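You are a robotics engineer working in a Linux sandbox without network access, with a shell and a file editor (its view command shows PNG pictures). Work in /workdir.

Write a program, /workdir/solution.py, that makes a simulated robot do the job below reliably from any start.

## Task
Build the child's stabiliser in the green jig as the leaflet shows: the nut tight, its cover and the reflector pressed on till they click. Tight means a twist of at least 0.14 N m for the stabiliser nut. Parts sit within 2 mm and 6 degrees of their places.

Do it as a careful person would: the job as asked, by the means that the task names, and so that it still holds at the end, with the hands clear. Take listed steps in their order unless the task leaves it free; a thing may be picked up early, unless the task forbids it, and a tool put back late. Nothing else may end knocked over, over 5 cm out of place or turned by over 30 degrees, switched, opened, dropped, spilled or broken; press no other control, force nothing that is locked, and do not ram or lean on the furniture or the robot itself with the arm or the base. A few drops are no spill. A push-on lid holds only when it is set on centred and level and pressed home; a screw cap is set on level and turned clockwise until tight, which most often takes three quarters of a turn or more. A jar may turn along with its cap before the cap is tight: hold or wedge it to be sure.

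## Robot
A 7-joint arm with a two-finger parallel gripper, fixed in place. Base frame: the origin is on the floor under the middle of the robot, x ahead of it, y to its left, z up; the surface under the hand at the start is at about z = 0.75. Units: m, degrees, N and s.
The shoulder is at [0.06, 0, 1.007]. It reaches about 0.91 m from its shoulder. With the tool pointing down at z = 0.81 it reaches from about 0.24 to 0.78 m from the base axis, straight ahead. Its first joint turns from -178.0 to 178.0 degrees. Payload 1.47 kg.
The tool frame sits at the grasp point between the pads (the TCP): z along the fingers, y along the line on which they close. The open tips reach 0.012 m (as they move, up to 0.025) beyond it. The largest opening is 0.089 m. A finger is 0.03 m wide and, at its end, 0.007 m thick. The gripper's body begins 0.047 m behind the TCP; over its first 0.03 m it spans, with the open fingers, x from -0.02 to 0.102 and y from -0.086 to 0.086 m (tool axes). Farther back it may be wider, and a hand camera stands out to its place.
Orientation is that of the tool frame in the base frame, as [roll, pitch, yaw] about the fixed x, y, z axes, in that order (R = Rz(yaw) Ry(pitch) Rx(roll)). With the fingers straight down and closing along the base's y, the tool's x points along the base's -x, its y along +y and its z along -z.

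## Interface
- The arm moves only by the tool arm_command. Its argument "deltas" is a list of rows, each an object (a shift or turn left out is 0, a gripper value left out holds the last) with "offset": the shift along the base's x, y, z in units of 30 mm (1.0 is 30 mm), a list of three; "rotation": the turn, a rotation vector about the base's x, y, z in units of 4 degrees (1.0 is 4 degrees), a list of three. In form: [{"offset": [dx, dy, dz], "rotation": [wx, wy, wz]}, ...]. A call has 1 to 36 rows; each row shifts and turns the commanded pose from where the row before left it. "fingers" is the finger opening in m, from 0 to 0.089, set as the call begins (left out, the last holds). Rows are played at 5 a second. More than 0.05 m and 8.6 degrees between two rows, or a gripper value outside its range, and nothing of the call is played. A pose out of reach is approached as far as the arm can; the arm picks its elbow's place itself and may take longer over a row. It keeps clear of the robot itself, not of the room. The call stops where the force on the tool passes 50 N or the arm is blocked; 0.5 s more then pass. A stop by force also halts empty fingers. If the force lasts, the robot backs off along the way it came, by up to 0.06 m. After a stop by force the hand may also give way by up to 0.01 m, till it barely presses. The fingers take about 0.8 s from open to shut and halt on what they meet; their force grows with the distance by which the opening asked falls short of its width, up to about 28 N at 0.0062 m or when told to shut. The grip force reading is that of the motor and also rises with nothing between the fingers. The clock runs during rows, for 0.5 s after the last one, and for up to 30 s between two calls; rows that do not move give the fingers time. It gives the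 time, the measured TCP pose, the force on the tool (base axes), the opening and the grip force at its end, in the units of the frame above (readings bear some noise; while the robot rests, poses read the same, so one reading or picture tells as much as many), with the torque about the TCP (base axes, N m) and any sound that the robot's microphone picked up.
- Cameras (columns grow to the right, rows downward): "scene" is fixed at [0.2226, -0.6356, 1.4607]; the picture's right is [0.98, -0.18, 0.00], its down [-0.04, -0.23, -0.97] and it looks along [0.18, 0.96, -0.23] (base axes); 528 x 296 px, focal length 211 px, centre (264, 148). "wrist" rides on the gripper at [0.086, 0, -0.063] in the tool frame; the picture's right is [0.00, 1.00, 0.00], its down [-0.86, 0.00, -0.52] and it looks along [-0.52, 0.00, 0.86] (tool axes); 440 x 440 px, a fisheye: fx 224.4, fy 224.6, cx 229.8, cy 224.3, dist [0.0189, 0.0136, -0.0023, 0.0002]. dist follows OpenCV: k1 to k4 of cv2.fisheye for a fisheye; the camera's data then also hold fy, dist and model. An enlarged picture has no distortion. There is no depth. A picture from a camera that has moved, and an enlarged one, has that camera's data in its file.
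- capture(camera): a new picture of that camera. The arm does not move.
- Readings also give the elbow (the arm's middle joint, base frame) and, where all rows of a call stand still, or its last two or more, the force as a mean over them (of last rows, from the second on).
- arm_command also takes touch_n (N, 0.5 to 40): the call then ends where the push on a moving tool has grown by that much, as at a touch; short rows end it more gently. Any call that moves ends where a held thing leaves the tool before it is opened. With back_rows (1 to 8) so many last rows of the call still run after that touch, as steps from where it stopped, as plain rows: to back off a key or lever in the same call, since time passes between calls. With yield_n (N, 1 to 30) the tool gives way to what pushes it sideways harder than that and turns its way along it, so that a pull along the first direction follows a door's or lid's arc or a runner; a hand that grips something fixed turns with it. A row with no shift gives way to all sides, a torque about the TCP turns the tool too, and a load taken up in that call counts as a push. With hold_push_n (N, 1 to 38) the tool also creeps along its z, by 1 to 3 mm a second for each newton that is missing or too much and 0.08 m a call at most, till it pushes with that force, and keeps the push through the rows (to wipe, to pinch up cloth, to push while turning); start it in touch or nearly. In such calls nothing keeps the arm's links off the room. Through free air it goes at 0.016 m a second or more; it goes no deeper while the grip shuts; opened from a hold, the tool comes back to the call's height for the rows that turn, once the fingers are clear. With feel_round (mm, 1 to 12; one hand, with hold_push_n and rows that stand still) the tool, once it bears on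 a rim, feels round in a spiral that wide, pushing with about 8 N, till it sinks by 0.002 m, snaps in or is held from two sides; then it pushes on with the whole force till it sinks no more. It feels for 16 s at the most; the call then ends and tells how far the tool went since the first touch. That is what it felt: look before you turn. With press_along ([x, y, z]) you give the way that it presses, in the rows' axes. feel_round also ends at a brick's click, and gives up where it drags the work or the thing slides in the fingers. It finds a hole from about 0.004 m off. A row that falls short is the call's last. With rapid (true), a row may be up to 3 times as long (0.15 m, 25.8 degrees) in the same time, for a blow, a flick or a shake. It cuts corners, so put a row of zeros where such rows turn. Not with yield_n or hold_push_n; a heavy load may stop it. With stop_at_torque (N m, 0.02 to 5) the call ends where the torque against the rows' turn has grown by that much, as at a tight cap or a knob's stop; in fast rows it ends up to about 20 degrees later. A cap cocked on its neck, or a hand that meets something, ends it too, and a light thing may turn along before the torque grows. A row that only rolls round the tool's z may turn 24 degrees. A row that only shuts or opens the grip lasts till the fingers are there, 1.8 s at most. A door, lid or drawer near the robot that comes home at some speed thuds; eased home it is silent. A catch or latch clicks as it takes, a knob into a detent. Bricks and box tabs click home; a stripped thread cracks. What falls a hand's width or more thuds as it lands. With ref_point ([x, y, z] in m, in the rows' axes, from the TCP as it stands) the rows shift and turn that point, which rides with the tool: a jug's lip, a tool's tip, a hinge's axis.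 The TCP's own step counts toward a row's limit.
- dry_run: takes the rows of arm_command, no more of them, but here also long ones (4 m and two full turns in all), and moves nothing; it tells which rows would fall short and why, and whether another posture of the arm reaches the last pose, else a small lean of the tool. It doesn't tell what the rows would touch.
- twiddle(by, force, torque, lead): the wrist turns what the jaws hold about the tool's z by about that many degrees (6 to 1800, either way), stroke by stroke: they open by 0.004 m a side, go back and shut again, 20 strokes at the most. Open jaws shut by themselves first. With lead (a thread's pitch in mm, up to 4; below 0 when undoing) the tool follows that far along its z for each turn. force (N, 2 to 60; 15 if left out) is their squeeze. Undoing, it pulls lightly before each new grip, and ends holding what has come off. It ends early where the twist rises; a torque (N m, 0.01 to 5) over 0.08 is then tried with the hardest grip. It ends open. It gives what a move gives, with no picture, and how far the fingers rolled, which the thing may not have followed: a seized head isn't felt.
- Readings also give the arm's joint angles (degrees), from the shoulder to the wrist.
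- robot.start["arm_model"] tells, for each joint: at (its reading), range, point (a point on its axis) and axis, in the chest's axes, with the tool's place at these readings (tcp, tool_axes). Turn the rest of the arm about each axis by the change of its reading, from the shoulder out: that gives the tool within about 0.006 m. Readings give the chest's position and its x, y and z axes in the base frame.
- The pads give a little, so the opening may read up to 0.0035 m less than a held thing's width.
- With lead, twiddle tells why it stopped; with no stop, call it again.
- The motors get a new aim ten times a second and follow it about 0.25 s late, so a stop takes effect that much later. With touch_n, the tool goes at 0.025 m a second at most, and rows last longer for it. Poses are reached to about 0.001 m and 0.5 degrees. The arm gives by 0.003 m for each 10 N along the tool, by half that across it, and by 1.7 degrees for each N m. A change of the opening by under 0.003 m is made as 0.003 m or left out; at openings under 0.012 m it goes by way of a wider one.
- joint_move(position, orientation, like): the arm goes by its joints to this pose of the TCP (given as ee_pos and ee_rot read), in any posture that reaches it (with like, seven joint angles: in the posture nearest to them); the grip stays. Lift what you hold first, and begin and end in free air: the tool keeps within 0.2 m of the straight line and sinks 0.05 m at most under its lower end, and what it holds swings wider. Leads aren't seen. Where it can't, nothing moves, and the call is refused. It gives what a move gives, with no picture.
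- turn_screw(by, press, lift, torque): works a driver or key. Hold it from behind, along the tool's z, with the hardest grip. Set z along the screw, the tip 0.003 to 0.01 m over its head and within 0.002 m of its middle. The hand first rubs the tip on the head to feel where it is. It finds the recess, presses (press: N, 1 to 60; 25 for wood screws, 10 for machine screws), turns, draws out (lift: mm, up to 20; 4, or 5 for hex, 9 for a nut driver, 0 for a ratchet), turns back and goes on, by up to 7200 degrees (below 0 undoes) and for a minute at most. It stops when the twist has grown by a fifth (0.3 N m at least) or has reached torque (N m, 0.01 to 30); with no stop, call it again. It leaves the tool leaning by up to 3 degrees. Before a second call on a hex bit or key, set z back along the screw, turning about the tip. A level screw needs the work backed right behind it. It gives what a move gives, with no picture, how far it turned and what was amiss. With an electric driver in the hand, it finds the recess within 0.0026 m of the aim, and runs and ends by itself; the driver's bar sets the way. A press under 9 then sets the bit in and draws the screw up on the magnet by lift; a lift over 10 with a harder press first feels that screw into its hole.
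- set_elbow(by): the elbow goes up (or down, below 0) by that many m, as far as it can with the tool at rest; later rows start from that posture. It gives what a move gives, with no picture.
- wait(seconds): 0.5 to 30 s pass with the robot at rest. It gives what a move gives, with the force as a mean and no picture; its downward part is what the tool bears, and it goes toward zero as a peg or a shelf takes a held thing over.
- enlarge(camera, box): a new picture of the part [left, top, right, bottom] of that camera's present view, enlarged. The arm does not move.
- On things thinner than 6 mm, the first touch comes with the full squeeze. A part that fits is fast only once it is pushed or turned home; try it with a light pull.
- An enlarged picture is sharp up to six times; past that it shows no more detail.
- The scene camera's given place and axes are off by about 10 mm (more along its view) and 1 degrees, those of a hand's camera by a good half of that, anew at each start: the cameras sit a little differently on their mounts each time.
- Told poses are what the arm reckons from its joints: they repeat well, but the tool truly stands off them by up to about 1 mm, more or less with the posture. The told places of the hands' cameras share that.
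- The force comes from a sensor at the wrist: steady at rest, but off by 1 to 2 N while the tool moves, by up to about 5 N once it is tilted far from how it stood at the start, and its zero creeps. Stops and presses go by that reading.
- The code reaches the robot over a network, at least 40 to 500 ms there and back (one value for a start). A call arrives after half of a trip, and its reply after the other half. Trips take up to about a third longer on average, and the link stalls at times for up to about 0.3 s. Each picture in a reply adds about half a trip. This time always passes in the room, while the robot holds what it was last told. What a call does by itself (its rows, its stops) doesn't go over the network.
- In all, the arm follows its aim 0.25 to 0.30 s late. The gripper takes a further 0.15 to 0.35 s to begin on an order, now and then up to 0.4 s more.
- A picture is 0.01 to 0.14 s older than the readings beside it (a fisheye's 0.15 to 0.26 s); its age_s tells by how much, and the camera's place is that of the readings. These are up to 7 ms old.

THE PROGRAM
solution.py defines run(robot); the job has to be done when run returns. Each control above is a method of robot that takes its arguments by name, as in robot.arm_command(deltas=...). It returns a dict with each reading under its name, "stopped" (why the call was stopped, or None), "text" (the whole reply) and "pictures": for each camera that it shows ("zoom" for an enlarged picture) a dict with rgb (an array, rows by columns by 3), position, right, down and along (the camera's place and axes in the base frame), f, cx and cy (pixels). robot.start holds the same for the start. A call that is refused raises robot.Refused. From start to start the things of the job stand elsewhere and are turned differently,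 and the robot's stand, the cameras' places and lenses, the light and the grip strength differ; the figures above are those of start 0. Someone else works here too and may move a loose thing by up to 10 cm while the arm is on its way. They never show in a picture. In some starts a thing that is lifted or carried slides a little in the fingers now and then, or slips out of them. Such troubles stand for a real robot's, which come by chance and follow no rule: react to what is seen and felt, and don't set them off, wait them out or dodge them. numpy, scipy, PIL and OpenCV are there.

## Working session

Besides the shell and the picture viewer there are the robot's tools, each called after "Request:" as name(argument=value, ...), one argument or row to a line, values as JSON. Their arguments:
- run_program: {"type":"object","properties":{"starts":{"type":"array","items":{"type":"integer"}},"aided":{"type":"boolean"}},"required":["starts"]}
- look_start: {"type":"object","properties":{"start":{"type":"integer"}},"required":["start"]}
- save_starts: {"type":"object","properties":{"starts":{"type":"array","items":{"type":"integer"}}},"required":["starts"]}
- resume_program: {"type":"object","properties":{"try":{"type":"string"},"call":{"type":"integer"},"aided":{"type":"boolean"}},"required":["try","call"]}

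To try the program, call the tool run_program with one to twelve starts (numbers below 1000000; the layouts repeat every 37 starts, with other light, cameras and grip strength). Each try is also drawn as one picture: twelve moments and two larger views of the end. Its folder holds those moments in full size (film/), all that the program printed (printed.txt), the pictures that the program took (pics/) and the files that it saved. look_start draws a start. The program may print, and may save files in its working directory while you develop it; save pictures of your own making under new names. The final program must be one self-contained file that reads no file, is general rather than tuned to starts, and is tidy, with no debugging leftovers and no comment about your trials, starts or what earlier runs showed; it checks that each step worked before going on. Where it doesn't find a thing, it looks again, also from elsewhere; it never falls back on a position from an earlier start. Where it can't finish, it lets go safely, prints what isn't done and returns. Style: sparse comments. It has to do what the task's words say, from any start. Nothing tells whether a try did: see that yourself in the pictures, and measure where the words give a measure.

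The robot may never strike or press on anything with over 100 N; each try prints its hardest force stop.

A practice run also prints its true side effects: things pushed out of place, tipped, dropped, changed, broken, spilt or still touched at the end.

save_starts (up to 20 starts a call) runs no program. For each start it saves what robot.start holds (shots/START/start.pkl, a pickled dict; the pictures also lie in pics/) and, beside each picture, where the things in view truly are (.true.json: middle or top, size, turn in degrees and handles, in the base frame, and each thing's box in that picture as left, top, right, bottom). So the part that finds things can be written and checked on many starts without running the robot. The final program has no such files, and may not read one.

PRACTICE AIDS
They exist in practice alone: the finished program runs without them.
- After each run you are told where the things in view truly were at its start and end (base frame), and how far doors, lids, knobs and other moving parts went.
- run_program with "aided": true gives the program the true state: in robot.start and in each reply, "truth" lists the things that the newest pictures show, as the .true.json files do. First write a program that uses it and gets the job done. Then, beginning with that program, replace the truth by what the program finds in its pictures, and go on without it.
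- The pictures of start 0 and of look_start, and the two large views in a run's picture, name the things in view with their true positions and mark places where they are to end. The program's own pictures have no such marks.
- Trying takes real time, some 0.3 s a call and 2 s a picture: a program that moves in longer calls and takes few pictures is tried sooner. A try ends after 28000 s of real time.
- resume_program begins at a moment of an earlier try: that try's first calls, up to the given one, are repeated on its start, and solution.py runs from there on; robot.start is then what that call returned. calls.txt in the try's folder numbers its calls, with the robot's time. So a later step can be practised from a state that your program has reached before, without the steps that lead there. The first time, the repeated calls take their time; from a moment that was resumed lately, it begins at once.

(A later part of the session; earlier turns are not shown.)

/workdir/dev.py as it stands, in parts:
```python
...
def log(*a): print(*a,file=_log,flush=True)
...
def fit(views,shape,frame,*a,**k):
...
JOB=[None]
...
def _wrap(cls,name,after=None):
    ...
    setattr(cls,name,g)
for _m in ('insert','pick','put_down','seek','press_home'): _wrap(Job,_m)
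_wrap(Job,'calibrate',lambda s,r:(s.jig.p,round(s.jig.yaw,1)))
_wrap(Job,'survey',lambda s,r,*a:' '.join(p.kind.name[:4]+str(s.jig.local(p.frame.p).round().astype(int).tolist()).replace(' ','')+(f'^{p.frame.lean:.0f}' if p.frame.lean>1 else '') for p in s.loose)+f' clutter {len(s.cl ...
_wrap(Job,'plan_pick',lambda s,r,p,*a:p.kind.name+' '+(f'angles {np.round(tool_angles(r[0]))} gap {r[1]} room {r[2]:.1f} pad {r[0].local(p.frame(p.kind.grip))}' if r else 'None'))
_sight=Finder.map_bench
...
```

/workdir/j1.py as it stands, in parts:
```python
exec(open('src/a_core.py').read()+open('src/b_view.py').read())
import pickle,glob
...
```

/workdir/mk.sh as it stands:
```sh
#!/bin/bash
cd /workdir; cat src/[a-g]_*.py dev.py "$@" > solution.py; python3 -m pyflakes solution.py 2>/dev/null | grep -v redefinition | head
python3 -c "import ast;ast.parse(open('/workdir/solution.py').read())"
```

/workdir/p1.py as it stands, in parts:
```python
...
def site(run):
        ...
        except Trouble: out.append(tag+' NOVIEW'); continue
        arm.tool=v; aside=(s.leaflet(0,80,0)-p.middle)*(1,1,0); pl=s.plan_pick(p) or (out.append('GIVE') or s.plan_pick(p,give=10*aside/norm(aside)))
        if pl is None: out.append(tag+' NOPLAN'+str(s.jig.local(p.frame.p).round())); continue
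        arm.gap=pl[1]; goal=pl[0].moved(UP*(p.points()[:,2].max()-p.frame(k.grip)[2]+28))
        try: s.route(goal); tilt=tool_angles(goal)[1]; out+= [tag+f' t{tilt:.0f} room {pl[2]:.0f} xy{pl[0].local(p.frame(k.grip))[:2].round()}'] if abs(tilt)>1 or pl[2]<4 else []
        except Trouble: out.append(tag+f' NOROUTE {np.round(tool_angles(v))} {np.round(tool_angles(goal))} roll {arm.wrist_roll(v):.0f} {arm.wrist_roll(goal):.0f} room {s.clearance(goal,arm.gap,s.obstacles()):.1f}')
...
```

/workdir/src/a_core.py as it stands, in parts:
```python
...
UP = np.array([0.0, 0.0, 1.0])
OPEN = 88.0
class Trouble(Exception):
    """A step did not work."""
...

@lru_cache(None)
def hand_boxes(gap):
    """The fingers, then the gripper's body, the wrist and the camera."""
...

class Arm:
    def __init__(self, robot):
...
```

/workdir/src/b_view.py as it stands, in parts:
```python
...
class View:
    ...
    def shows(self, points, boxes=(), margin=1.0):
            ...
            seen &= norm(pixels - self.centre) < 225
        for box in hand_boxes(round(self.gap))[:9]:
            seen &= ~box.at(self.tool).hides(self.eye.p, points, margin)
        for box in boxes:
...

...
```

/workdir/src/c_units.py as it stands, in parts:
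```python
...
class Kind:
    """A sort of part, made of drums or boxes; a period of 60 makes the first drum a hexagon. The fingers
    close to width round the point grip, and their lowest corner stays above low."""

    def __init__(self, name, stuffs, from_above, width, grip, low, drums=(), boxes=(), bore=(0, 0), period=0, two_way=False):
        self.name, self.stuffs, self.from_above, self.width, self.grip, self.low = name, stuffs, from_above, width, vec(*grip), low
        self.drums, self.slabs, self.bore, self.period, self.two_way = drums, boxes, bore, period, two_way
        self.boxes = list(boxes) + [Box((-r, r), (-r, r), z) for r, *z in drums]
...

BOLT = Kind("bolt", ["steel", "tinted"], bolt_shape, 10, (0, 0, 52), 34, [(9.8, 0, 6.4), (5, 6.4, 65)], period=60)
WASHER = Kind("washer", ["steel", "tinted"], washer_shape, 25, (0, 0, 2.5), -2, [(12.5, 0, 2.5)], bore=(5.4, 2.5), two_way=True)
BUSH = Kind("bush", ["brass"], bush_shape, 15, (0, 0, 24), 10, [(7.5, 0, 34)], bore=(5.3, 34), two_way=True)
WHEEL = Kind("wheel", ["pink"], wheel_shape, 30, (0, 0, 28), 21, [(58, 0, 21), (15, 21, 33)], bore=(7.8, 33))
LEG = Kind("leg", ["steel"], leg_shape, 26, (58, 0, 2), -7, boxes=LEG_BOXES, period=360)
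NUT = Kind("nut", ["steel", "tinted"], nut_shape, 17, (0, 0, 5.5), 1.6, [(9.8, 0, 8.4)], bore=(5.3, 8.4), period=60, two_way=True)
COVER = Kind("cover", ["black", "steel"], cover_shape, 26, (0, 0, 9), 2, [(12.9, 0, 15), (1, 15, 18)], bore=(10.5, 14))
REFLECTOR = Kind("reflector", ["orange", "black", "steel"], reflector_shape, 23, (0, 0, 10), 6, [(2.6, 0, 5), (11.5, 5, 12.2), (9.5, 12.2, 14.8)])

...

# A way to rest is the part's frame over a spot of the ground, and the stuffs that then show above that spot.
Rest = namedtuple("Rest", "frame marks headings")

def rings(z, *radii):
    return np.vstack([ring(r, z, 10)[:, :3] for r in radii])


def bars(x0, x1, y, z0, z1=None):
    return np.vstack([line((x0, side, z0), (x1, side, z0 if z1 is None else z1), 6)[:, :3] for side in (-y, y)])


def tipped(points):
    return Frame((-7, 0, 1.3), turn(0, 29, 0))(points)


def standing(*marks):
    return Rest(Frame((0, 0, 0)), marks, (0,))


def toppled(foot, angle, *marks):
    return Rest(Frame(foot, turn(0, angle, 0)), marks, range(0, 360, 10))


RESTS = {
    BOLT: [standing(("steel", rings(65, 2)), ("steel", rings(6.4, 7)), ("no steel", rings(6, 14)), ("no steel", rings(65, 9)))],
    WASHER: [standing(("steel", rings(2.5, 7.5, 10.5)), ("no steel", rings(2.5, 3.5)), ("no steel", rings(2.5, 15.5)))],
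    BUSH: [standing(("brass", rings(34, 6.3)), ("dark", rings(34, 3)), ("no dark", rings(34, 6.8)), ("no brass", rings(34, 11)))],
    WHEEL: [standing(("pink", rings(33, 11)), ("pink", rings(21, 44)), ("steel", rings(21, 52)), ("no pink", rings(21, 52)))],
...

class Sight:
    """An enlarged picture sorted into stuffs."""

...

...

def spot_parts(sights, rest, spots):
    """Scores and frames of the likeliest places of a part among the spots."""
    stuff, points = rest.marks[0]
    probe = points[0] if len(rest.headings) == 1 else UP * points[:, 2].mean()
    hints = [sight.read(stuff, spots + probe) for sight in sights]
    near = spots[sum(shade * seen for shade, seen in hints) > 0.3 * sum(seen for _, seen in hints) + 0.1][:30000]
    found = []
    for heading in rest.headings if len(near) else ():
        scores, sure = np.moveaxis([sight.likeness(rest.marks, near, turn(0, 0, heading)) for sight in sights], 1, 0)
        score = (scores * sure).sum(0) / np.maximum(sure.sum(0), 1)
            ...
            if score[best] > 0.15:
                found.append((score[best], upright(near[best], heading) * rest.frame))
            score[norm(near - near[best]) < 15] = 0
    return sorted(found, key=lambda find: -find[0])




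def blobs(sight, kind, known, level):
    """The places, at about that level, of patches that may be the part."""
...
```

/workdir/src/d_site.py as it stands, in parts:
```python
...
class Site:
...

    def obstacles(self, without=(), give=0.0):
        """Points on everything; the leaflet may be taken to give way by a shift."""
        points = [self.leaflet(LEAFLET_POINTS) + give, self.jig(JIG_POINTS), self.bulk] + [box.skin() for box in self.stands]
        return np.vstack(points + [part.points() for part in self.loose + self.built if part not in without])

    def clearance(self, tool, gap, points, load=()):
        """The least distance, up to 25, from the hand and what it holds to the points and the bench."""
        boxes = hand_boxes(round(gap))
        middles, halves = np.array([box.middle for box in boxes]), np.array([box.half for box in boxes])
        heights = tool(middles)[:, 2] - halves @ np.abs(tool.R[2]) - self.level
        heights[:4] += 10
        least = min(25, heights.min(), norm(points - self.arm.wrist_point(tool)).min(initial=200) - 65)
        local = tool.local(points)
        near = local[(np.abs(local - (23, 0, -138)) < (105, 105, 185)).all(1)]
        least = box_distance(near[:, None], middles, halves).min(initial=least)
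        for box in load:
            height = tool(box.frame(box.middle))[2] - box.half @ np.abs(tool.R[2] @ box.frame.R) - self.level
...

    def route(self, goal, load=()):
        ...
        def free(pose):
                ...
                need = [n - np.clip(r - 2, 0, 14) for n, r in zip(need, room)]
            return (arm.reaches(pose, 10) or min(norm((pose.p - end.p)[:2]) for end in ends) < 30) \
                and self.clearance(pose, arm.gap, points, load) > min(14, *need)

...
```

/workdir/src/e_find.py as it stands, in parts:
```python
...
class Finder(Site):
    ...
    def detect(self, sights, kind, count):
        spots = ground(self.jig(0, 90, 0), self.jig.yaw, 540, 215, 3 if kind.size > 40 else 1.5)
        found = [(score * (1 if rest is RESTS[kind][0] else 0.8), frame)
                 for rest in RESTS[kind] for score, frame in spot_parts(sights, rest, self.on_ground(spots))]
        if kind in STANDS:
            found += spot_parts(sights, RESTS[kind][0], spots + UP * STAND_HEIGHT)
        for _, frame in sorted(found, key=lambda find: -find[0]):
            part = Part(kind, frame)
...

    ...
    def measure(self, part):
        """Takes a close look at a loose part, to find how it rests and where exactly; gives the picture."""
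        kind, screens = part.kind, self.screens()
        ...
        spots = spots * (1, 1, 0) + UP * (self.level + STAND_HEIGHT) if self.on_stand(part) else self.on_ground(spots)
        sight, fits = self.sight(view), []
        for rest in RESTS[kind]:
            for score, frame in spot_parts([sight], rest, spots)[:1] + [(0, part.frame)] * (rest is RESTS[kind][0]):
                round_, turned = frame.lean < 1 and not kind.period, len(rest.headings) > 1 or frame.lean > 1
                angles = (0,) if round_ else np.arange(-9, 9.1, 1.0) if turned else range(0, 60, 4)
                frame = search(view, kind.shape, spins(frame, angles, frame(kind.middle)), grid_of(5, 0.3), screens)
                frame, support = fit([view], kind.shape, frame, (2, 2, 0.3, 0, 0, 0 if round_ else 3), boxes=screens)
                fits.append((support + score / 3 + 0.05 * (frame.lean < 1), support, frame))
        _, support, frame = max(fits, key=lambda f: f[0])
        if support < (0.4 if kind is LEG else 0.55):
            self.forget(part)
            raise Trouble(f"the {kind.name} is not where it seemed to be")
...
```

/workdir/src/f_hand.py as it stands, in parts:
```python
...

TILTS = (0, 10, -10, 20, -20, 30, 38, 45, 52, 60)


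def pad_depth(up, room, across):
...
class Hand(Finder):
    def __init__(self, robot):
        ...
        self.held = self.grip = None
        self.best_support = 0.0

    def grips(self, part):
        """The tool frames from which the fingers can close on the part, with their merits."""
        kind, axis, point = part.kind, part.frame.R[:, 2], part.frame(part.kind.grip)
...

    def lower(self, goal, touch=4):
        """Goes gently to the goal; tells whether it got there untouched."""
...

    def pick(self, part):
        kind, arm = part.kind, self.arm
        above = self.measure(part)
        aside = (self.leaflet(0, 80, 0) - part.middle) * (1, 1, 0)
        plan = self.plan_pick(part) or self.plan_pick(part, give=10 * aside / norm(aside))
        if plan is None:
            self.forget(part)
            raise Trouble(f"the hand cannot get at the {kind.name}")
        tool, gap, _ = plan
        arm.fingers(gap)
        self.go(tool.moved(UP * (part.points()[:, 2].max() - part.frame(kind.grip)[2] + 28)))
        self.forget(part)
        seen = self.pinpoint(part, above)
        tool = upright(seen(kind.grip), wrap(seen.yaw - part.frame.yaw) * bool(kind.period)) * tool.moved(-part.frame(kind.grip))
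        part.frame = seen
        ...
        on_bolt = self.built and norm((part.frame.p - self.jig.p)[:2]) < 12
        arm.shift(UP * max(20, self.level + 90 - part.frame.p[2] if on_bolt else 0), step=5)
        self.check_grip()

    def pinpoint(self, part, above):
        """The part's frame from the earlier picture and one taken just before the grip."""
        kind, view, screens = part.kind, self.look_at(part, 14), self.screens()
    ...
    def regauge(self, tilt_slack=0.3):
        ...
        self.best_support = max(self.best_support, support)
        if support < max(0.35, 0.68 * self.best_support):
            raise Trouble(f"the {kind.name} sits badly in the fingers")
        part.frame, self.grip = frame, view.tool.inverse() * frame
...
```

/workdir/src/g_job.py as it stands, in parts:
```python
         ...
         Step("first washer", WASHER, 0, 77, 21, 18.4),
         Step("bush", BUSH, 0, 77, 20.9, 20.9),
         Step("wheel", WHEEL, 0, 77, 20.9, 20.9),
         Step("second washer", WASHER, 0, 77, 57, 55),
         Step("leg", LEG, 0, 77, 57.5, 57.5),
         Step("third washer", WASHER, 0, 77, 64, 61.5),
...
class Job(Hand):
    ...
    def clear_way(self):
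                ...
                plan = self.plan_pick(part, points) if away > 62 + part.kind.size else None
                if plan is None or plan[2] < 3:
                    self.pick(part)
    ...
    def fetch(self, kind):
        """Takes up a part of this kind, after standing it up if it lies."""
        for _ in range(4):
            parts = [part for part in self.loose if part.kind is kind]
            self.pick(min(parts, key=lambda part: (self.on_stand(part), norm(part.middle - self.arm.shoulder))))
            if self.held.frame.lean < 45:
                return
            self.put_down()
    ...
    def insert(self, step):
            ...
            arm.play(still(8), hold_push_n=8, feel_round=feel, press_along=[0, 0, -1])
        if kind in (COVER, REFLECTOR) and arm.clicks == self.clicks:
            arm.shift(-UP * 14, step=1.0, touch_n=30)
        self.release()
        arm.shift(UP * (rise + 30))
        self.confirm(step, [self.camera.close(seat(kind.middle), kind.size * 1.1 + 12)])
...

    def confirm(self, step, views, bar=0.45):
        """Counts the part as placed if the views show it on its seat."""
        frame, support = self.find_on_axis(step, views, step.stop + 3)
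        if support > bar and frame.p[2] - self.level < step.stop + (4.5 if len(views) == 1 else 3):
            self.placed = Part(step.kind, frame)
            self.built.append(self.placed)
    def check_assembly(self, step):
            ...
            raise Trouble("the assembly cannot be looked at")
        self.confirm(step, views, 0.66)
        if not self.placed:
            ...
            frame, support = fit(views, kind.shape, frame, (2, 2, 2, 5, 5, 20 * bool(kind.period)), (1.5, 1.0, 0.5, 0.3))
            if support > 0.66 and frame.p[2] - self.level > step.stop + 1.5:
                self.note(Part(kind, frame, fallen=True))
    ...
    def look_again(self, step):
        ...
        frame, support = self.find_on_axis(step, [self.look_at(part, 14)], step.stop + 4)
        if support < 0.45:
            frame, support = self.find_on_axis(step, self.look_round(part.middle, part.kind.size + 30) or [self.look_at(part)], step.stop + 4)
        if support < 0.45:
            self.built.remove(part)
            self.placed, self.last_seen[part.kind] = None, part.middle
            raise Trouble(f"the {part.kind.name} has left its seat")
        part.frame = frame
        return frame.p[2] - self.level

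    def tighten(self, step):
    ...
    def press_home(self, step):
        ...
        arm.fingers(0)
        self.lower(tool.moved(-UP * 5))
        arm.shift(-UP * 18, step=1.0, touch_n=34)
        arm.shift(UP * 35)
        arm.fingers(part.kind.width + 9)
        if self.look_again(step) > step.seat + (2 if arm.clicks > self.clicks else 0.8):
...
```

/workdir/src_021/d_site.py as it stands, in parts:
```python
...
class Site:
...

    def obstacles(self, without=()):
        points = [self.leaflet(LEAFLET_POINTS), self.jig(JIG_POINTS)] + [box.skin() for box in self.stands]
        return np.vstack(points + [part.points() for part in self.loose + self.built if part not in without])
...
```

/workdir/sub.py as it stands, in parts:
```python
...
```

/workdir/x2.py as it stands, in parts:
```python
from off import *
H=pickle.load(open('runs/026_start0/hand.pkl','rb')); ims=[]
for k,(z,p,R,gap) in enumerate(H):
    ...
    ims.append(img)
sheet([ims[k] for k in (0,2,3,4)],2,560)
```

```bash
cd /workdir && for w in find_on_axis pinpoint regauge; do echo == $w; for k in bolt washer bush wheel leg nut cover reflector; do echo $k $(cat runs/02[3-5]_*/log.txt | grep -E "o[0-9]+ $w $k [01]\." | awk '{print $4*100}' | sort -n | head -14); done; done; for k in bolt washer bush wheel leg nut cover reflector; do echo $k $(cat runs/02[3-5]_*/log.txt | grep -E "find_on_axis $k" | sed 's/\[ */[/; s/ *\] lean.*//' | awk '{print $NF}' | sort -n); done
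```

```text
== find_on_axis
bolt 78 80 85 87 87 88 88 90 91
washer 30 72 75 76 76 77 78 78 78 78 78 78 79 79
bush 66 68 68 71 71 72 74 74
wheel 67 72 73 75 75 76 81 83
leg 58 61 68 69 71 72 73 76 82 83 84
nut 74 78 79 80 81 81 84 91 91 91 93 94 94 94
cover 97 98 99 99 100 100 100 100
reflector 19 23 42 64 86 87 87 90 92 92 96 98 99 100
== pinpoint
bolt 61 63 69 70 75 77 78 79 79 80 80 81 83 83
washer 74 77 78 80 81 81 81 83 84 84 84 84 85 87
bush 80 85 91 92 93 93 93 94 96 97 97 98 98 99
wheel 74 79 81 81 82 82 83 83 83 83 84 86 86 86
leg 28 30 40 46 49 51 51 55 56 56 56 57 58 58
nut 71 84 84 88 89 90 90 93 95 97 98 98 99 100
cover 61 73 76 80 80 81 82 82 82 82 87 87 88 88
reflector 41 54 57 63 66 72 74 78 81 82 84 85 88 89
== regauge
bolt 63 71 74 76 78 79 80 84 87 88 88 88 90 90
washer 42 43 45 54 72 74 74 76 77 77 79 79 79 81
bush 25 95 95 96 96 96 97 97 97 98 98 98 98 98
wheel 75 77 84 85 85 85 85 86 86 86 87 88 88 89
leg 25 43 53 62 74 76 78 78 82 84 85 86 88 88
nut 38 67 79 79 79 85 85 89 92 92 94 95 96 96
cover 51 54 65 83 86 88 90 90 93 93 95 95 96 98
reflector 24 69 69 71 71 74 75 76 76 77 77 78 79 79
bolt 11.9 11.9 12.1 12.1 12.5 12.7 13.1 13.5 13.5
washer 17.8 19.1 19.4 19.8 19.9 20.4 20.5 20.7 54.4 55.8 55.9 56. 56.1 56.3 56.7 56.7 59.9 61.2 61.6 62.1 62.3 62.3 62.6 63.2
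bush 21.4 21.8 22.6 22.8 22.8 23.4 23.7 23.8
wheel 20.3 20.9 21. 21.1 21.2 21.2 21.2 21.4
leg 59. 59.6 59.6 59.9 60. 60.3 60.6 60.6 60.6 60.7 60.8
nut 64.1 64.4 64.8 64.8 65. 65.7 66. 68. 68. 68.8 69.1 69.2 70. 70.1 72.8 73.3 73.3 73.5 73.6 73.8 74.1
cover 63.8 64. 64.1 64.3 64.3 64.3 64.8 69.6
reflector 53.8 55. 56. 56.3 56.6 56.8 56.9 57.1 57.4 57.4 57.9 57.9 58.7 59.1
```

```bash
cd /workdir && cp -r src src_025 && python3 - <<'E'
from sub import sub
s=open('src/a_core.py').read()
a=s.index('@lru_cache(None)\ndef hand_boxes'); b=s.index('class Arm:')
s=s[:a]+'''# The gripper's body, the wrist and the camera.
HAND_BODY = [Box((-22, 22), (-53, 53), (-78, -47)), Box((-28, 28), (-53, 53), (-95, -78)), Box((-39, 39), (-53, 53), (-160, -95)),
             Box((-62, -30), (-18, 18), (-130, -78)), Box((-48, 48), (-62, 62), (-300, -160)),
             Box((66, 108), (-15, 15), (-88, -46)), Box((30, 90), (-7, 7), (-125, -70))]


@lru_cache(None)
def finger_boxes(gap, side=1):
    """A finger from its tip to its root, then its bent outer link in slices."""
    tip, inner = tip_depth(gap), gap / 2
    swing = np.radians(60.5) - np.arcsin((inner - 9) / 55)
    elbow = 35 + 55.5 * np.cos(swing), -91 + 55.5 * np.sin(swing)
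    sizes = [(15.5, inner + 8, tip - 16, tip), (16, inner + 15, tip - 44, tip - 16), (17, inner + 24, -50, tip - 44)]
    cuts = np.linspace(-95, tip - 44, 8)
    for low, high in zip(cuts, cuts[1:]):
        outer = np.interp(np.clip(elbow[1], low, high), (-98, elbow[1] - 3, elbow[1] + 6, tip - 44), (46, elbow[0], elbow[0], inner + 19))
        sizes.append((9, outer + 1, low, high))
    return [Box((-x, x), (side * inner, side * outer), z) for x, outer, *z in sizes]


@lru_cache(None)
def half_hand(gap):
    """The middles and half sizes of the boxes on one side of the hand."""
    boxes = finger_boxes(gap) + HAND_BODY
    return np.array([box.middle for box in boxes]), np.array([box.half for box in boxes])


'''+s[b:]
open('src/a_core.py','w').write(s)
sub('src/a_core.py',("""        return 230 - slack < self.stretch(tool) < 641 + slack and abs(self.wrist_roll(tool)) < 158 + slack \\
            and abs(twist) < 95 + slack and bend > 24 - slack and abs(roll) < 162 + slack""",
"""        return 230 - slack < self.stretch(tool) < 641 + slack / 4 and abs(self.wrist_roll(tool)) < 158 + slack \\
            and abs(twist) < 95 + slack and bend > 24 - slack and abs(roll) < 160 + slack"""))
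sub('src/b_view.py',("        for box in hand_boxes(round(self.gap))[:9]:\n","        for box in finger_boxes(round(self.gap))[:3] + finger_boxes(round(self.gap), -1)[:3] + HAND_BODY[:1]:\n"))
sub('src/d_site.py',('''    def obstacles(self, without=(), give=0.0):
        """Points on everything; the leaflet may be taken to give way by a shift."""
        points = [self.leaflet(LEAFLET_POINTS) + give, ''','''    def obstacles(self, without=()):
        points = [self.leaflet(LEAFLET_POINTS), '''),
('''        boxes = hand_boxes(round(gap))
        middles, halves = np.array([box.middle for box in boxes]), np.array([box.half for box in boxes])
''','''        middles, halves = half_hand(round(gap))
'''),("heights[:4] += 10","heights[:2] += 10"),
('''        near = local[(np.abs(local - (23, 0, -138)) < (105, 105, 185)).all(1)]
''','''        near = local[(np.abs(local - (23, 0, -138)) < (105, 105, 185)).all(1)]
        near[:, 1] = np.abs(near[:, 1])
'''),
("arm.reaches(pose, 10)","arm.reaches(pose, 16)"))
E
sed -i 's/H=pickle/hand_boxes=lambda g:finger_boxes(g)+finger_boxes(g,-1)\nH=pickle/; s/sheet(\[ims\[k\] for k in (0,2,3,4)\],2,560)/sheet([ims[k][100:400] for k in (0,2,3)],3,440)/' x2.py; python3 x2.py
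```

```text
(no output)
```

View /workdir/pics/a.png

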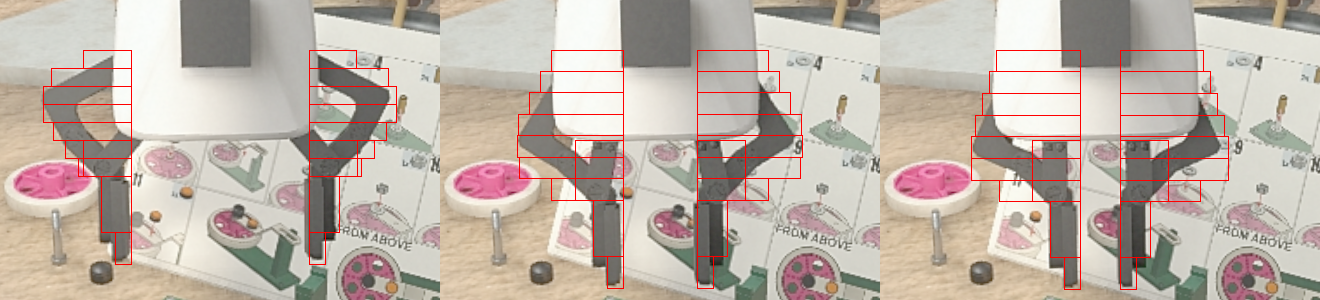

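```bash
cd /workdir && python3 - <<'E'
from sub import sub
s=open('src/f_hand.py').read()
a=s.index('    def grips(self'); b=s.index('    def lower(self')
s=s[:a]+'''    def grips(self, part, rough):
        """The tool frames from which the fingers can close on the part, with their merits.
        A rough grip is only good for moving the part to a better place."""
        kind, axis, point = part.kind, part.frame.R[:, 2], part.frame(part.kind.grip)
        height = max(2.5, point[2] - self.on_ground(point)[2])
        leans = 12 < part.frame.lean < 168
        if kind is LEG:
            best, period, offsets = part.frame.yaw + 180, 360, (0,)
        elif leans:
            best, period, offsets = bearing(axis), 180, [half + off for half in (0, 180) for off in (range(-24, 25, 6) if rough else (0,))]
        else:
            best, period, offsets = part.frame.yaw + 30, kind.period * (kind is NUT), range(0, 360, 5 if rough else 10)
        for offset, tilt in product(offsets, TILTS + (56, 64) * rough):
            R = tool_frame(point, best + offset, tilt).R
            own_tilt, roll = tilt_of(axis @ R), self.arm.wrist_roll(Frame(point, R))
            merit = -abs(own_tilt) / 2 - abs(tilt) / 10 - abs(roll + 60) / 50 - max(0, abs(roll) - 150) / 4
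            merit -= abs(wrap(offset, period)) / 2 if period else 0
            merit -= 12 * sum(norm(turn_of(R @ tool.R.T)) < 18 and norm(tool.p - point) < 60 for tool in self.failed_grips)
            for across in (0, 5, -5, 9, -9, 12, -12):
                depth = min(14, pad_depth(R[2], height - min(1.5, height / 5), across))
                if abs(own_tilt) < 66:
                    depth = min(depth, pad_depth(axis @ R, kind.grip[2] - kind.low, across))
                if depth > 1.8:
                    tool = Frame(point - R @ vec(across, 0, tip_depth(kind.width) - depth), R)
                    yield merit + 3 * min(depth, 15 - abs(across), 6) + depth / 4 - abs(across) / 4, tool

    def plan_pick(self, part, more=np.zeros((0, 3)), rough=False):
        """The best way to take the part. Where it is hemmed in, the hand stands aside and one closing
        finger sweeps it to the middle."""
        arm, width, slack = self.arm, part.kind.width, 13 * rough
        points, own = np.vstack([self.obstacles([part]), more]), part.points()
        points, clutter = (p[norm(p - part.middle) < 420] for p in (points, self.clutter))
        sides = (0,) if self.on_stand(part) or part.frame.lean > 12 and not rough else (0, 9, -9, 18, -18, 27, -27)
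        options = [(merit + spare / 2 - abs(side) / 2 - 8 * (side != 0), tool, side, width + spare + 2 * abs(side))
                   for merit, tool in self.grips(part, rough) if arm.stretch(tool) < 655 for side in sides for spare in (14, 7)[rough:]]
        best, plan = -np.inf, None
        for merit, tool, side, gap in sorted(options, key=lambda option: -option[0]):
            if merit + 34 <= best:
                break
            tool, need, room = tool.moved(tool.R[:, 1] * side), max(1.2, (best - merit - 10) / 3), 8
            if gap > OPEN or self.clearance(tool, gap, points[::11]) <= need or not arm.reaches(tool, slack):
                continue
            for up, opening in [(0, gap), (0, width), (0, (gap + width) / 2)] + list(product((8, 18, 35, 60, 90), (gap, width))):
                room = min(room, self.clearance(arm.pulled_in(tool.moved(UP * up)), opening, points))
                if room <= need:
                    break
            else:
                merit += 3 * room + 2 * min(self.clearance(tool, gap, clutter), 5)
                if merit > best and arm.reaches(tool.moved(UP * 40), slack) and self.clearance(tool.moved(UP * 4), gap, own) > 1:
                    best, plan = merit, Plan(tool, gap, room, rough)
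        return plan

'''+s[b:]
open('src/f_hand.py','w').write(s)
sub('src/f_hand.py',("TILTS = (0, 10, -10, 20, -20, 30, 38, 45, 52, 60)\n","TILTS = (0, 10, -10, 20, -20, 30, 38, 45, 52, 60)\nPlan = namedtuple(\"Plan\", \"tool gap room rough\")\n"),
("        self.best_support = 0.0\n\n","        self.best_support = 0.0\n        self.failed_grips = []\n\n"),
('''    def pick(self, part):
        kind, arm = part.kind, self.arm
        above = self.measure(part)
        aside = (self.leaflet(0, 80, 0) - part.middle) * (1, 1, 0)
        plan = self.plan_pick(part) or self.plan_pick(part, give=10 * aside / norm(aside))
''','''    def pick(self, part):
        """Takes the part up; tells whether the grip is good enough to mount it with."""
        kind, arm = part.kind, self.arm
        above = self.measure(part)
        plan = self.plan_pick(part)
        if plan is None or plan.room < 3:
            plan = max(plan, self.plan_pick(part, rough=True), key=lambda plan: plan.room - plan.rough if plan else -1)
'''),
('''        tool, gap, _ = plan
        arm.fingers(gap)
        self.go(tool.moved(''','''        self.failed_grips.append(plan.tool)
        arm.fingers(plan.gap)
        self.go(plan.tool.moved('''),
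("* tool.moved(-part.frame(kind.grip))","* plan.tool.moved(-part.frame(kind.grip))"),
('''else 0), step=5)
        self.check_grip()
''','''else 0), step=5)
        self.check_grip()
        self.failed_grips.pop()
        return not plan.rough and part.frame.lean < 45
'''),
('''        if support < max(0.35, 0.68 * self.best_support):
''','''        x, y, z = view.tool.local(frame(kind.body)).T
        pinched = (np.abs(x) < 17) & (np.abs(y) > kind.width / 2 - 1.5) & (z < tip_depth(kind.width) + 1)
        if support < max(0.35, 0.68 * self.best_support) or not pinched.any():
'''))
sub('src/g_job.py',("plan[2] < 3","plan.room < 3"),
('''            self.pick(min(parts, key=lambda part: (self.on_stand(part), norm(part.middle - self.arm.shoulder))))
            if self.held.frame.lean < 45:
''','''            if self.pick(min(parts, key=lambda part: (self.on_stand(part), norm(part.middle - self.arm.shoulder)))):
'''),
('"""Takes up a part of this kind, after standing it up if it lies."""','"""Takes up a part of this kind; one that lies or is hard to get at is first stood up in the open."""'),
('Step("bush", BUSH, 0, 77, 20.9, 20.9)','Step("bush", BUSH, 0, 77, 21.5, 21.5)'),
('Step("leg", LEG, 0, 77, 57.5, 57.5)','Step("leg", LEG, 0, 77, 58.5, 58.5)'),
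('''        if kind in (COVER, REFLECTOR) and arm.clicks == self.clicks:
''','''        if kind in (COVER, REFLECTOR) and arm.clicks == self.clicks:
            if self.height() < deepest + 0.7:
                raise Trouble(f"the {kind.name} does not meet its seat")
'''),
('''    def confirm(self, step, views, bar=0.45):
        """Counts the part as placed if the views show it on its seat."""
        frame, support = self.find_on_axis(step, views, step.stop + 3)
        if support > bar and frame.p[2] - self.level < step.stop + (4.5 if len(views) == 1 else 3):
''','''    def confirm(self, step, views):
        """Counts the part as placed if the views show it on its seat."""
        frame, support = self.find_on_axis(step, views, step.stop + 3)
        if support > step.kind.bar and step.seat - 2.5 < frame.p[2] - self.level < step.stop + (4.5 if len(views) == 1 else 3):
'''),
("self.confirm(step, views, 0.66)","self.confirm(step, views)"),
("if support > 0.66 and frame.p[2]","if support > kind.bar and frame.p[2]"),
('''        if support < 0.45:
            frame, support = self.find_on_axis(step, self.look_round(part.middle, part.kind.size + 30) or [self.look_at(part)], step.stop + 4)
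        if support < 0.45:
            self.built.remove(part)
            self.placed, self.last_seen[part.kind] = None, part.middle
            raise Trouble(f"the {part.kind.name} has left its seat")
        part.frame = frame
        return frame.p[2] - self.level
''','''        if support < part.kind.bar:
            frame, support = self.find_on_axis(step, self.look_round(part.middle, part.kind.size + 30) or [self.look_at(part)], step.stop + 4)
        if support < part.kind.bar - 0.1:
            self.unseat()
        part.frame = frame
        return frame.p[2] - self.level

    def unseat(self):
        part, self.placed = self.placed, None
        self.built.remove(part)
        self.last_seen[part.kind] = part.middle
        raise Trouble(f"the {part.kind.name} is not on its seat")
'''),
('''        self.lower(tool.moved(-UP * 5))
''','''        self.lower(tool.moved(-UP * 5))
        if arm.tool.p[2] > tool.p[2] + 4:
            self.unseat()
'''))
sub('src/c_units.py',
('''    close to width round the point grip, and their lowest corner stays above low."""

    def __init__(self, name, stuffs, from_above, width, grip, low, drums=(), boxes=(), bore=(0, 0), period=0, two_way=False):
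        self.name, self.stuffs, self.from_above, self.width, self.grip, self.low = name, stuffs, from_above, width, vec(*grip), low
''','''    close to width round the point grip, and their lowest corner stays above low. It counts as seen when
    a picture shows the share bar of its outline."""

    def __init__(self, name, stuffs, from_above, bar, width, grip, low, drums=(), boxes=(), bore=(0, 0), period=0, two_way=False):
        self.name, self.stuffs, self.from_above, self.bar = name, stuffs, from_above, bar
        self.width, self.grip, self.low = width, vec(*grip), low
'''),
("bolt_shape, 10,","bolt_shape, 0.6, 10,"),("washer_shape, 25,","washer_shape, 0.55, 25,"),("bush_shape, 15,","bush_shape, 0.55, 15,"),
("wheel_shape, 30,","wheel_shape, 0.55, 30,"),("leg_shape, 26,","leg_shape, 0.4, 26,"),("nut_shape, 17,","nut_shape, 0.62, 17,"),
("cover_shape, 26,","cover_shape, 0.7, 26,"),("reflector_shape, 23,","reflector_shape, 0.7, 23,"))
s=open('src/c_units.py').read()
a=s.index("# A way to rest is"); b=s.index("class Sight:")
s=s[:a]+'''def rings(z, *radii):
    return np.vstack([ring(r, z, 10)[:, :3] for r in radii])


def bars(x0, x1, y, z0, z1=None):
    return np.vstack([line((x0, side, z0), (x1, side, z0 if z1 is None else z1), 6)[:, :3] for side in (-y, y)])


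# The stuffs that show above the spot where a part stands; the leg's spot lies under its flat end.
MARKS = {
    BOLT: [("steel", rings(65, 2)), ("steel", rings(6.4, 7)), ("no steel", rings(6, 14)), ("no steel", rings(65, 9))],
    WASHER: [("steel", rings(2.5, 7.5, 10.5)), ("no steel", rings(2.5, 3.5)), ("no steel", rings(2.5, 15.5))],
    BUSH: [("brass", rings(34, 6.3)), ("dark", rings(34, 3)), ("no dark", rings(34, 6.8)), ("no brass", rings(34, 11))],
    WHEEL: [("pink", rings(33, 11)), ("pink", rings(21, 44)), ("steel", rings(21, 52)), ("no pink", rings(21, 52))],
    LEG: [("steel", bars(-45, 15, 8, 4)), ("steel", bars(45, 110, 9, 40)), ("steel", bars(15, 49, 7, 4, 40)),
          ("no steel", bars(-50, 15, 18, 4)), ("no steel", bars(50, 110, 18, 40)),
          ("no steel", bars(66, 102, 1, 40)), ("no steel", rings(4, 2) - (50, 0, 0))],
    NUT: [("steel", rings(8.4, 7)), ("no steel", rings(8.4, 3)), ("no steel", rings(8.4, 12))],
    COVER: [("black", rings(16, 4, 9)), ("no black", rings(12, 17))],
    REFLECTOR: [("orange", rings(15, 3, 8)), ("no orange", rings(15, 13))],
}


'''+s[b:]
open('src/c_units.py','w').write(s)
sub('src/c_units.py',('''def spot_parts(sights, rest, spots):
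    """Scores and frames of the likeliest places of a part among the spots."""
    stuff, points = rest.marks[0]
    probe = points[0] if len(rest.headings) == 1 else UP * points[:, 2].mean()
''','''def spot_parts(sights, kind, spots):
    """Scores and frames of the likeliest places of an upright part among the spots."""
    stuff, points = MARKS[kind][0]
    probe, headings, origin = (UP * 4, range(0, 360, 4), (-50, 0, 0)) if kind is LEG else (points[0], (0,), (0, 0, 0))
'''),("for heading in rest.headings if","for heading in headings if"),("sight.likeness(rest.marks,","sight.likeness(MARKS[kind],"),
("upright(near[best], heading) * rest.frame","upright(near[best], heading) * Frame(origin)"),("key=lambda find: -find[0])\n\n\n\n\n","key=lambda find: -find[0])\n\n\n"))
sub('src/e_find.py',('''        found = [(score * (1 if rest is RESTS[kind][0] else 0.8), frame)
                 for rest in RESTS[kind] for score, frame in spot_parts(sights, rest, self.on_ground(spots))]
        if kind in STANDS:
            found += spot_parts(sights, RESTS[kind][0], spots + UP * STAND_HEIGHT)
''','''        found = spot_parts(sights, kind, self.on_ground(spots))
        if kind in STANDS:
            found += [(score * 1.4, frame) for score, frame in spot_parts(sights, kind, spots + UP * STAND_HEIGHT)]
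'''),
('''        sight, fits = self.sight(view), []
        for rest in RESTS[kind]:
            for score, frame in spot_parts([sight], rest, spots)[:1] + [(0, part.frame)] * (rest is RESTS[kind][0]):
                round_, turned = frame.lean < 1 and not kind.period, len(rest.headings) > 1 or frame.lean > 1
                angles = (0,) if round_ else np.arange(-9, 9.1, 1.0) if turned else range(0, 60, 4)
                frame = search(view, kind.shape, spins(frame, angles, frame(kind.middle)), grid_of(5, 0.3), screens)
                frame, support = fit([view], kind.shape, frame, (2, 2, 0.3, 0, 0, 0 if round_ else 3), boxes=screens)
                fits.append((support + score / 3 + 0.05 * (frame.lean < 1), support, frame))
        _, support, frame = max(fits, key=lambda f: f[0])
        if support < (0.4 if kind is LEG else 0.55):
''','''        angles, fits = {0: (0,), 60: range(0, 60, 4), 360: range(-9, 10)}[kind.period], []
        for frame in [frame for _, frame in spot_parts([self.sight(view)], kind, spots)[:1]] + [part.frame]:
            frame = search(view, kind.shape, spins(frame, angles, frame(kind.middle)), grid_of(5, 0.3), screens)
            fits.append(fit([view], kind.shape, frame, (2, 2, 0.3, 0, 0, 3 * bool(kind.period)), boxes=screens))
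        frame, support = max(fits, key=lambda f: f[1])
        if support < kind.bar:
'''),
('"""Takes a close look at a loose part, to find how it rests and where exactly; gives the picture."""','"""Takes a close look at a loose part, to find exactly where it is; gives the picture."""'))
sub('p1.py',("aside=(s.leaflet(0,80,0)-p.middle)*(1,1,0); pl=s.plan_pick(p) or (out.append('GIVE') or s.plan_pick(p,give=10*aside/norm(aside)))\n","""pl=s.plan_pick(p)
        if pl is None or pl.room<3: out.append(f'<{pl and round(pl.room,1)}>'); pl=s.plan_pick(p,rough=True)
"""),("f' t{tilt:.0f} room","f' y{tool_angles(goal)[0]:.0f} t{tilt:.0f} room"))
E
sed -i 's/gap {r\[1\]} room {r\[2\]:.1f}/gap {r[1]} room {r[2]:.1f}{" ROUGH"*r[3]}/' dev.py; ./mk.sh; python3 p1.py
```

```text
start0 whee753 y126 t10 room 8 xy[-9.  0.] 3
start1 whee852 y73 t30 room 8 xy[-9.  0.] | <None> 12
start2 bush715 y122 t-10 room 8 xy[-5.  0.] | whee747 y133 t10 room 8 xy[-9.  0.] | <1.3> | refl633 y0 t0 room 1 xy[-12.  -9.] 8
start4 bolt766 y97 t10 room 8 xy[0. 0.] | refl860 y71 t38 room 8 xy[-12.   0.] 2
start7  2
start8 whee845 y87 t30 room 8 xy[-9. -0.] | refl772 y-96 t0 room 3 xy[-9. -0.] 4
start9 bolt810 y28 t30 room 8 xy[ 0. -0.] | nut763 y54 t10 room 8 xy[-5. -0.] 4
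start12  4
start13 whee812 y117 t30 room 8 xy[-9.  0.] | <1.5> | cove812 y22 t45 room 2 xy[-9. -0.] | refl923 y61 t60 room 8 xy[-12.   9.] 4
start16 whee883 y91 t45 room 8 xy[-9. -0.] | <None> | refl913 NOPLAN[319. 192.   0.] 2
start18 <1.6> | <1.3> | refl597 y-41 t0 room 2 xy[-12.   0.] 17
```

```bash
cd /workdir && cat > t11.py <<'E'
from p1 import *
import sys
for run,kind,yaws in (('010_start16',REFLECTOR,range(40,80,5)),('010_start13',COVER,range(0,50,8))):
  s=site(run); arm=s.arm
  p=[p for p in s.loose if p.kind is kind][0]
  pts=s.obstacles([p]+[q for q in s.loose if q.kind in(LEG,WHEEL,BOLT)]); pts=pts[norm(pts-p.middle)<420]
  point=p.frame(p.kind.grip); w=kind.width
  print(s.leaflet.local(p.frame.p),s.jig.local(p.frame.p))
  for yaw in yaws:
    out=[]
    for tilt in (30,38,45,52,56,60,64,68,72):
      R=tool_frame(point,yaw,tilt).R
      for across in (-12,-9,-5):
        depth=pad_depth(R[2],kind.grip[2]-1.5,across)
        if depth<1.8: continue
        for side in (0,9,18,27,-9,-18,-27):
          t=Frame(point-R@vec(across,-side,tip_depth(w)-depth),R)
          st=arm.stretch(t); gap=w+7+2*abs(side)
          if st<644 and gap<=88:
            loc=t.local(pts); loc[:,1]=abs(loc[:,1]); B=finger_boxes(gap)+HAND_BODY; d=np.array([b.distance(loc) for b in B]); k=np.unravel_index(d.argmin(),d.shape)
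            out.append((min(s.clearance(t,gap,pts),s.clearance(t,w,pts)),st,yaw,tilt,side,across,*arm.wrist_angles(t),k[0],*s.jig.local(pts[k[1]]),min(s.clearance(arm.pulled_in(t.moved(UP*u)),gap,pts) for u in (8,18,35,60,90))))
    if out: print(np.array(sorted(out,reverse=True))[0].round(0))
E
python3 t11.py
```

```text
[252.65 111.76   0.22] [319.11 192.34   0.22]
[  -2.  631.   40.   64.   18.  -12.  138.   18. -145.   12.  351.   37.   56.   -5.]
[  -0.  628.   45.   60.   18.   -9.  113.   19. -125.   13.  323.   39.   38.   -4.]
[  -0.  642.   50.   60.   27.  -12.   89.   23. -104.    5.  269.  114.   62.   -4.]
[  -1.  635.   55.   60.    0.  -12.   93.   27. -111.    5.  277.  115.   62.   -5.]
[  -0.  643.   60.   60.    9.   -9.   82.   34. -103.    6.  277.  111.   55.   -5.]
[  -3.  644.   65.   60.   -9.  -12.   79.   38. -102.    6.  262.  114.   62.   -5.]
[  -5.  643.   70.   60.  -18.   -9.   77.   43. -104.    7.  269.  111.   55.   -9.]
[-240.18   18.96    1.05] [-184.21  101.17    1.05]
[  9. 635.   0.  52.  27.  -9. -59.  65. 111.   0. -97.  45.   9.  25.]
[  5. 609.   8.  56.  27.  -9. -72.  56. 119.   0. -97.  45.   9.  25.]
[   9.  632.   16.   60.  -27.   -9.  -76.   54.  113.    0. -154.  101.   34.   12.]
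[   6.  608.   24.   60.  -27.   -9.  -87.   45.  122.    0. -154.  101.   34.    9.]
[   5.  588.   32.   60.  -27.   -9. -101.   38.  130.    0. -154.  101.   34.    6.]
[   6.  580.   40.   56.  -27.  -12. -108.   29.  131.    0. -154.  101.   34.    5.]
[   5.  568.   48.   52.  -27.   -9. -118.   22.  135.    0. -154.   89.   14.    5.]
```

```bash
cd /workdir && cat > x1.py <<'E'

def run(robot):
    s=Job(robot); JOB[0]=s; arm=s.arm; s.find_jig(); s.calibrate(); s.survey(s.wanted())
    L=s.leaflet; log(s.jig.local(L.p))
    best=None
    for tilt in (20,30,38,45):
      for yaw in range(-90,91,15):
        R=tool_frame((0,0,0),L.yaw+90+yaw,tilt).R
        for out in range(15,70,5):
            t=Frame(L(210+out,8,14)-R@vec(0,0,25),R)
            if arm.reaches(t) and min(s.clearance(arm.pulled_in(t.moved(UP*u)),0,s.obstacles()) for u in (0,20,50))>4:
                if best is None or out<best[0]: best=(out,t,yaw,tilt)
                break
    log(best[0],best[2:]); t=best[1]
    arm.fingers(0); s.go(t.moved(UP*50)); s.lower(t)
    for k in range(12):
        ok=arm.shift(-L.R[:,0]*4,step=2,touch_n=12); arm.rest(); log(ok,L.local(arm.tool(0,0,25)),arm.force)
        if not ok: break
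    arm.shift(L.R[:,0]*25); arm.shift(UP*100)
E
./mk.sh x1.py
```

```text
(no output)
```

Request:
run_program(
  starts=[16],
  aided=true,
)

```text
start 16: the program ran to its end; ended at 146 s after 72 calls; force stops 0; side effects: none; picture: runs/028_start16/film.png
truly, at the start (base frame, m): stabiliser axle bolt middle [0.554, 0.299, 0.782], turned -103.0 degrees; stabiliser washer middle [0.619, 0.256, 0.771], turned -55.0 degrees; brass wheel bush middle [0.492, 0.314, 0.767], turned -13.0 degrees; pink stabiliser wheel middle [0.367, 0.803, 0.766], turned -9.0 degrees; stabiliser washer middle [0.644, 0.219, 0.771], turned -55.0 degrees; white stabiliser leg middle [0.669, 0.306, 0.79], turned -48.0 degrees; stabiliser washer middle [0.67, 0.182, 0.771], turned -55.0 degrees; stabiliser nut middle [0.38, 0.536, 0.754], turned 172.0 degrees; black nut cover middle [0.439, 0.416, 0.759], turned -142.0 degrees
truly, at the end (base frame, m): stabiliser axle bolt middle [0.554, 0.299, 0.782], turned -103.0 degrees; stabiliser washer middle [0.619, 0.256, 0.771], turned -55.0 degrees; brass wheel bush middle [0.492, 0.314, 0.767], turned -13.0 degrees; pink stabiliser wheel middle [0.367, 0.803, 0.766], turned -9.0 degrees; stabiliser washer middle [0.644, 0.219, 0.771], turned -55.0 degrees; white stabiliser leg middle [0.669, 0.306, 0.79], turned -48.0 degrees; stabiliser washer middle [0.67, 0.182, 0.771], turned -55.0 degrees; stabiliser nut middle [0.38, 0.536, 0.754], turned 172.0 degrees; black nut cover middle [0.439, 0.416, 0.759], turned -142.0 degrees; round orange reflector middle [0.822, 0.398, 0.757], turned 150.0 degrees; leg rest middle [0.665, 0.311, 0.778], turned -48.0 degrees; reflector rest middle [0.778, 0.325,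 0.756], turned -45.0 degrees; washer peg board middle [0.644, 0.219, 0.762], turned -55.0 degrees; hand brush middle [0.884, 0.248, 0.789], turned 50.0 degrees; stabiliser leaflet middle [0.607, 0.593, 0.883], turned -47.0 degrees; dried mud crumb middle [1.081, 0.337, 0.753], turned 100.0 degrees
```

```bash
cd /workdir && sed 's/  */ /g' runs/028_start16/log.txt | cut -c1-220
```

```text
 calibrate cpu 3.5 (array([460.2, 487.7, 750.3]), np.float64(-45.0))
 survey cpu 28.9 bolt[200,-67,0] wash[276,-52,20] wash[364,-68,20] wash[321,-59,20] bush[146,-100,0] whee[-288,157,0] leg[202,22,20] nut[-90,-22,0] cove[36,-65,0] refl[320,193,0] clutter 326 bulk 630
[68.1 77.5 0. ]
15 (15, 30)
 push 12 tip [289.4 87.9 14.9] F [-0.2 0.5 -1. ] gap 0.0
True [221.4 8. 14.3] [-0.2 0.2 -0.9]
 push 12 tip [285.1 87.5 15.3] F [ 0.7 -0.5 -0.3] gap 0.0
True [217.1 7.7 14.7] [ 0.9 -0.3 -0.5]
 push 12 tip [281.7 87.6 15.3] F [ 0.9 -0.8 -0.7] gap 0.0
True [213.6 7.8 14.7] [ 1.3 -0.9 -0.3]
 push 12 tip [277.6 88.2 15.4] F [ 0.2 0. -0.6] gap 0.0
True [209.6 8.5 14.8] [ 0.3 0.2 -0.6]
 push 12 tip [273.7 87.2 14.6] F [ 0.7 -0.8 -0.8] gap 0.0
True [205.7 7.6 14. ] [ 0.1 -0.6 -0.9]
 push 12 tip [269.8 87.7 15.5] F [ 0.5 -0.8 -0.1] gap 0.0
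True [201.7 8.1 14.9] [ 0.1 -0.2 0.5]
 push 12 tip [265.9 88.1 15.6] F [-0.1 -1. 0. ] gap 0.0
True [197.8 8.5 15. ] [ 0.2 -0.5 0.1]
 push 12 tip [261.4 87.3 14.3] F [ 0.4 -0.5 -0.8] gap 0.0
True [193.5 7.8 13.7] [ 0. -0.3 -1. ]
 push 12 tip [257.4 87.7 15.1] F [ 0.5 -0.4 0. ] gap 0.0
True [189.2 8.1 14.2] [ 0.4 -0.1 0. ]
 push 12 tip [254.4 87.5 15.2] F [ 0.4 -1. -0.2] gap 0.0
True [186.3 8. 14.6] [ 0. -1.3 -0.3]
 push 12 tip [250.8 88.1 15.6] F [ 0.8 -2. 0.9] gap 0.0
True [182.6 8.6 14.9] [ 1. -1.7 1. ]
 push 12 tip [245.7 87.3 14.7] F [-0.1 0.5 -0.8] gap 0.0
True [177.9 8.1 14.3] [ 0.1 0.2 -0.7]
```

```bash
cd /workdir && python3 - <<'E'
from sub import sub
sub('src/f_hand.py',('''        if plan is None:
            self.forget(part)
''','''        beside = self.leaflet.local(part.middle)[0]
        if plan is None and 190 < abs(beside) < 290 and not self.leaflet_shifted:
            self.shift_leaflet(np.sign(beside))
            return self.pick(part)
        if plan is None:
            self.forget(part)
'''),("        self.failed_grips = []\n","        self.failed_grips = []\n        self.leaflet_shifted = False\n"),
('''    def pinpoint(self''','''    def shift_leaflet(self, side):
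        """Slides the leaflet some 25 mm away from a part beside it, by its front corner."""
        arm, points, way = self.arm, self.obstacles(), -side * 38 * self.leaflet.R[:, 0]
        self.leaflet_shifted = True
        tools = [tool_frame(self.leaflet(side * 228, 8, 14), yaw, tilt) * Frame((0, 0, -tip_depth(0)))
                 for yaw, tilt in product(range(0, 360, 15), TILTS)]
        tools = [tool for tool in tools if arm.reaches(tool) and arm.reaches(tool.moved(way))
                 and all(self.clearance(arm.pulled_in(tool.moved(UP * up)), 0, points) > 5 for up in (0, 15, 30))]
        if tools:
            tool = min(tools, key=lambda tool: abs(tool_angles(tool)[1]) + abs(arm.wrist_roll(tool)) / 10)
            arm.fingers(0)
            self.go(tool.moved(UP * 30))
            if self.lower(tool):
                arm.shift(way, step=3, touch_n=6)
                arm.shift(-way)
            arm.fingers(OPEN)
            self.go(self.viewpoint(self.jig(30, -30, 0), 330))
            self.find_leaflet(self.camera.wide())

    def pinpoint(self'''))
sub('dev.py',("'seek','press_home'):","'seek','press_home'):"),("_wrap(Job,'calibrate'","_wrap(Job,'shift_leaflet',lambda s,r,*a:(s.jig.local(s.leaflet.p),s.leaflet.yaw-s.jig.yaw))\n_wrap(Job,'calibrate'"))
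E
./mk.sh; cat > t13.py <<'E'
from p1 import *
s=site('010_start16'); arm=s.arm
p=[p for p in s.loose if p.kind is REFLECTOR][0]; s.loose=[p]
L=s.leaflet
for d in (15,20,25,30):
    s.leaflet=L*Frame((-d,0,0))
    for r in (False,True):
        pl=s.plan_pick(p,rough=r); print(d,r,pl and (np.round(tool_angles(pl.tool)),pl[1:],np.round(arm.wrist_angles(pl.tool)),round(arm.stretch(pl.tool))))
E
python3 t13.py
```

```text
15 False (array([60., 60.]), (55, np.float64(1.5039411405260672), False), array([  84.,   34., -105.]), 640)
15 True (array([60., 56.]), (30, np.float64(1.720297244723767), True), array([ 76.,  32., -98.]), 639)
20 False (array([60., 60.]), (55, np.float64(1.5039411405260672), False), array([  84.,   34., -105.]), 640)
20 True (array([60., 52.]), (30, np.float64(3.9073004037660977), True), array([ 64.,  33., -86.]), 643)
25 False (array([60., 60.]), (55, np.float64(1.5039411405260672), False), array([  84.,   34., -105.]), 640)
25 True (array([60., 52.]), (30, np.float64(6.9107236734858475), True), array([ 64.,  33., -86.]), 643)
30 False (array([60., 52.]), (48, np.float64(1.620018283297498), False), array([ 68.,  31., -90.]), 638)
30 True (array([55., 52.]), (30, 8, True), array([ 70.,  27., -89.]), 636)
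```

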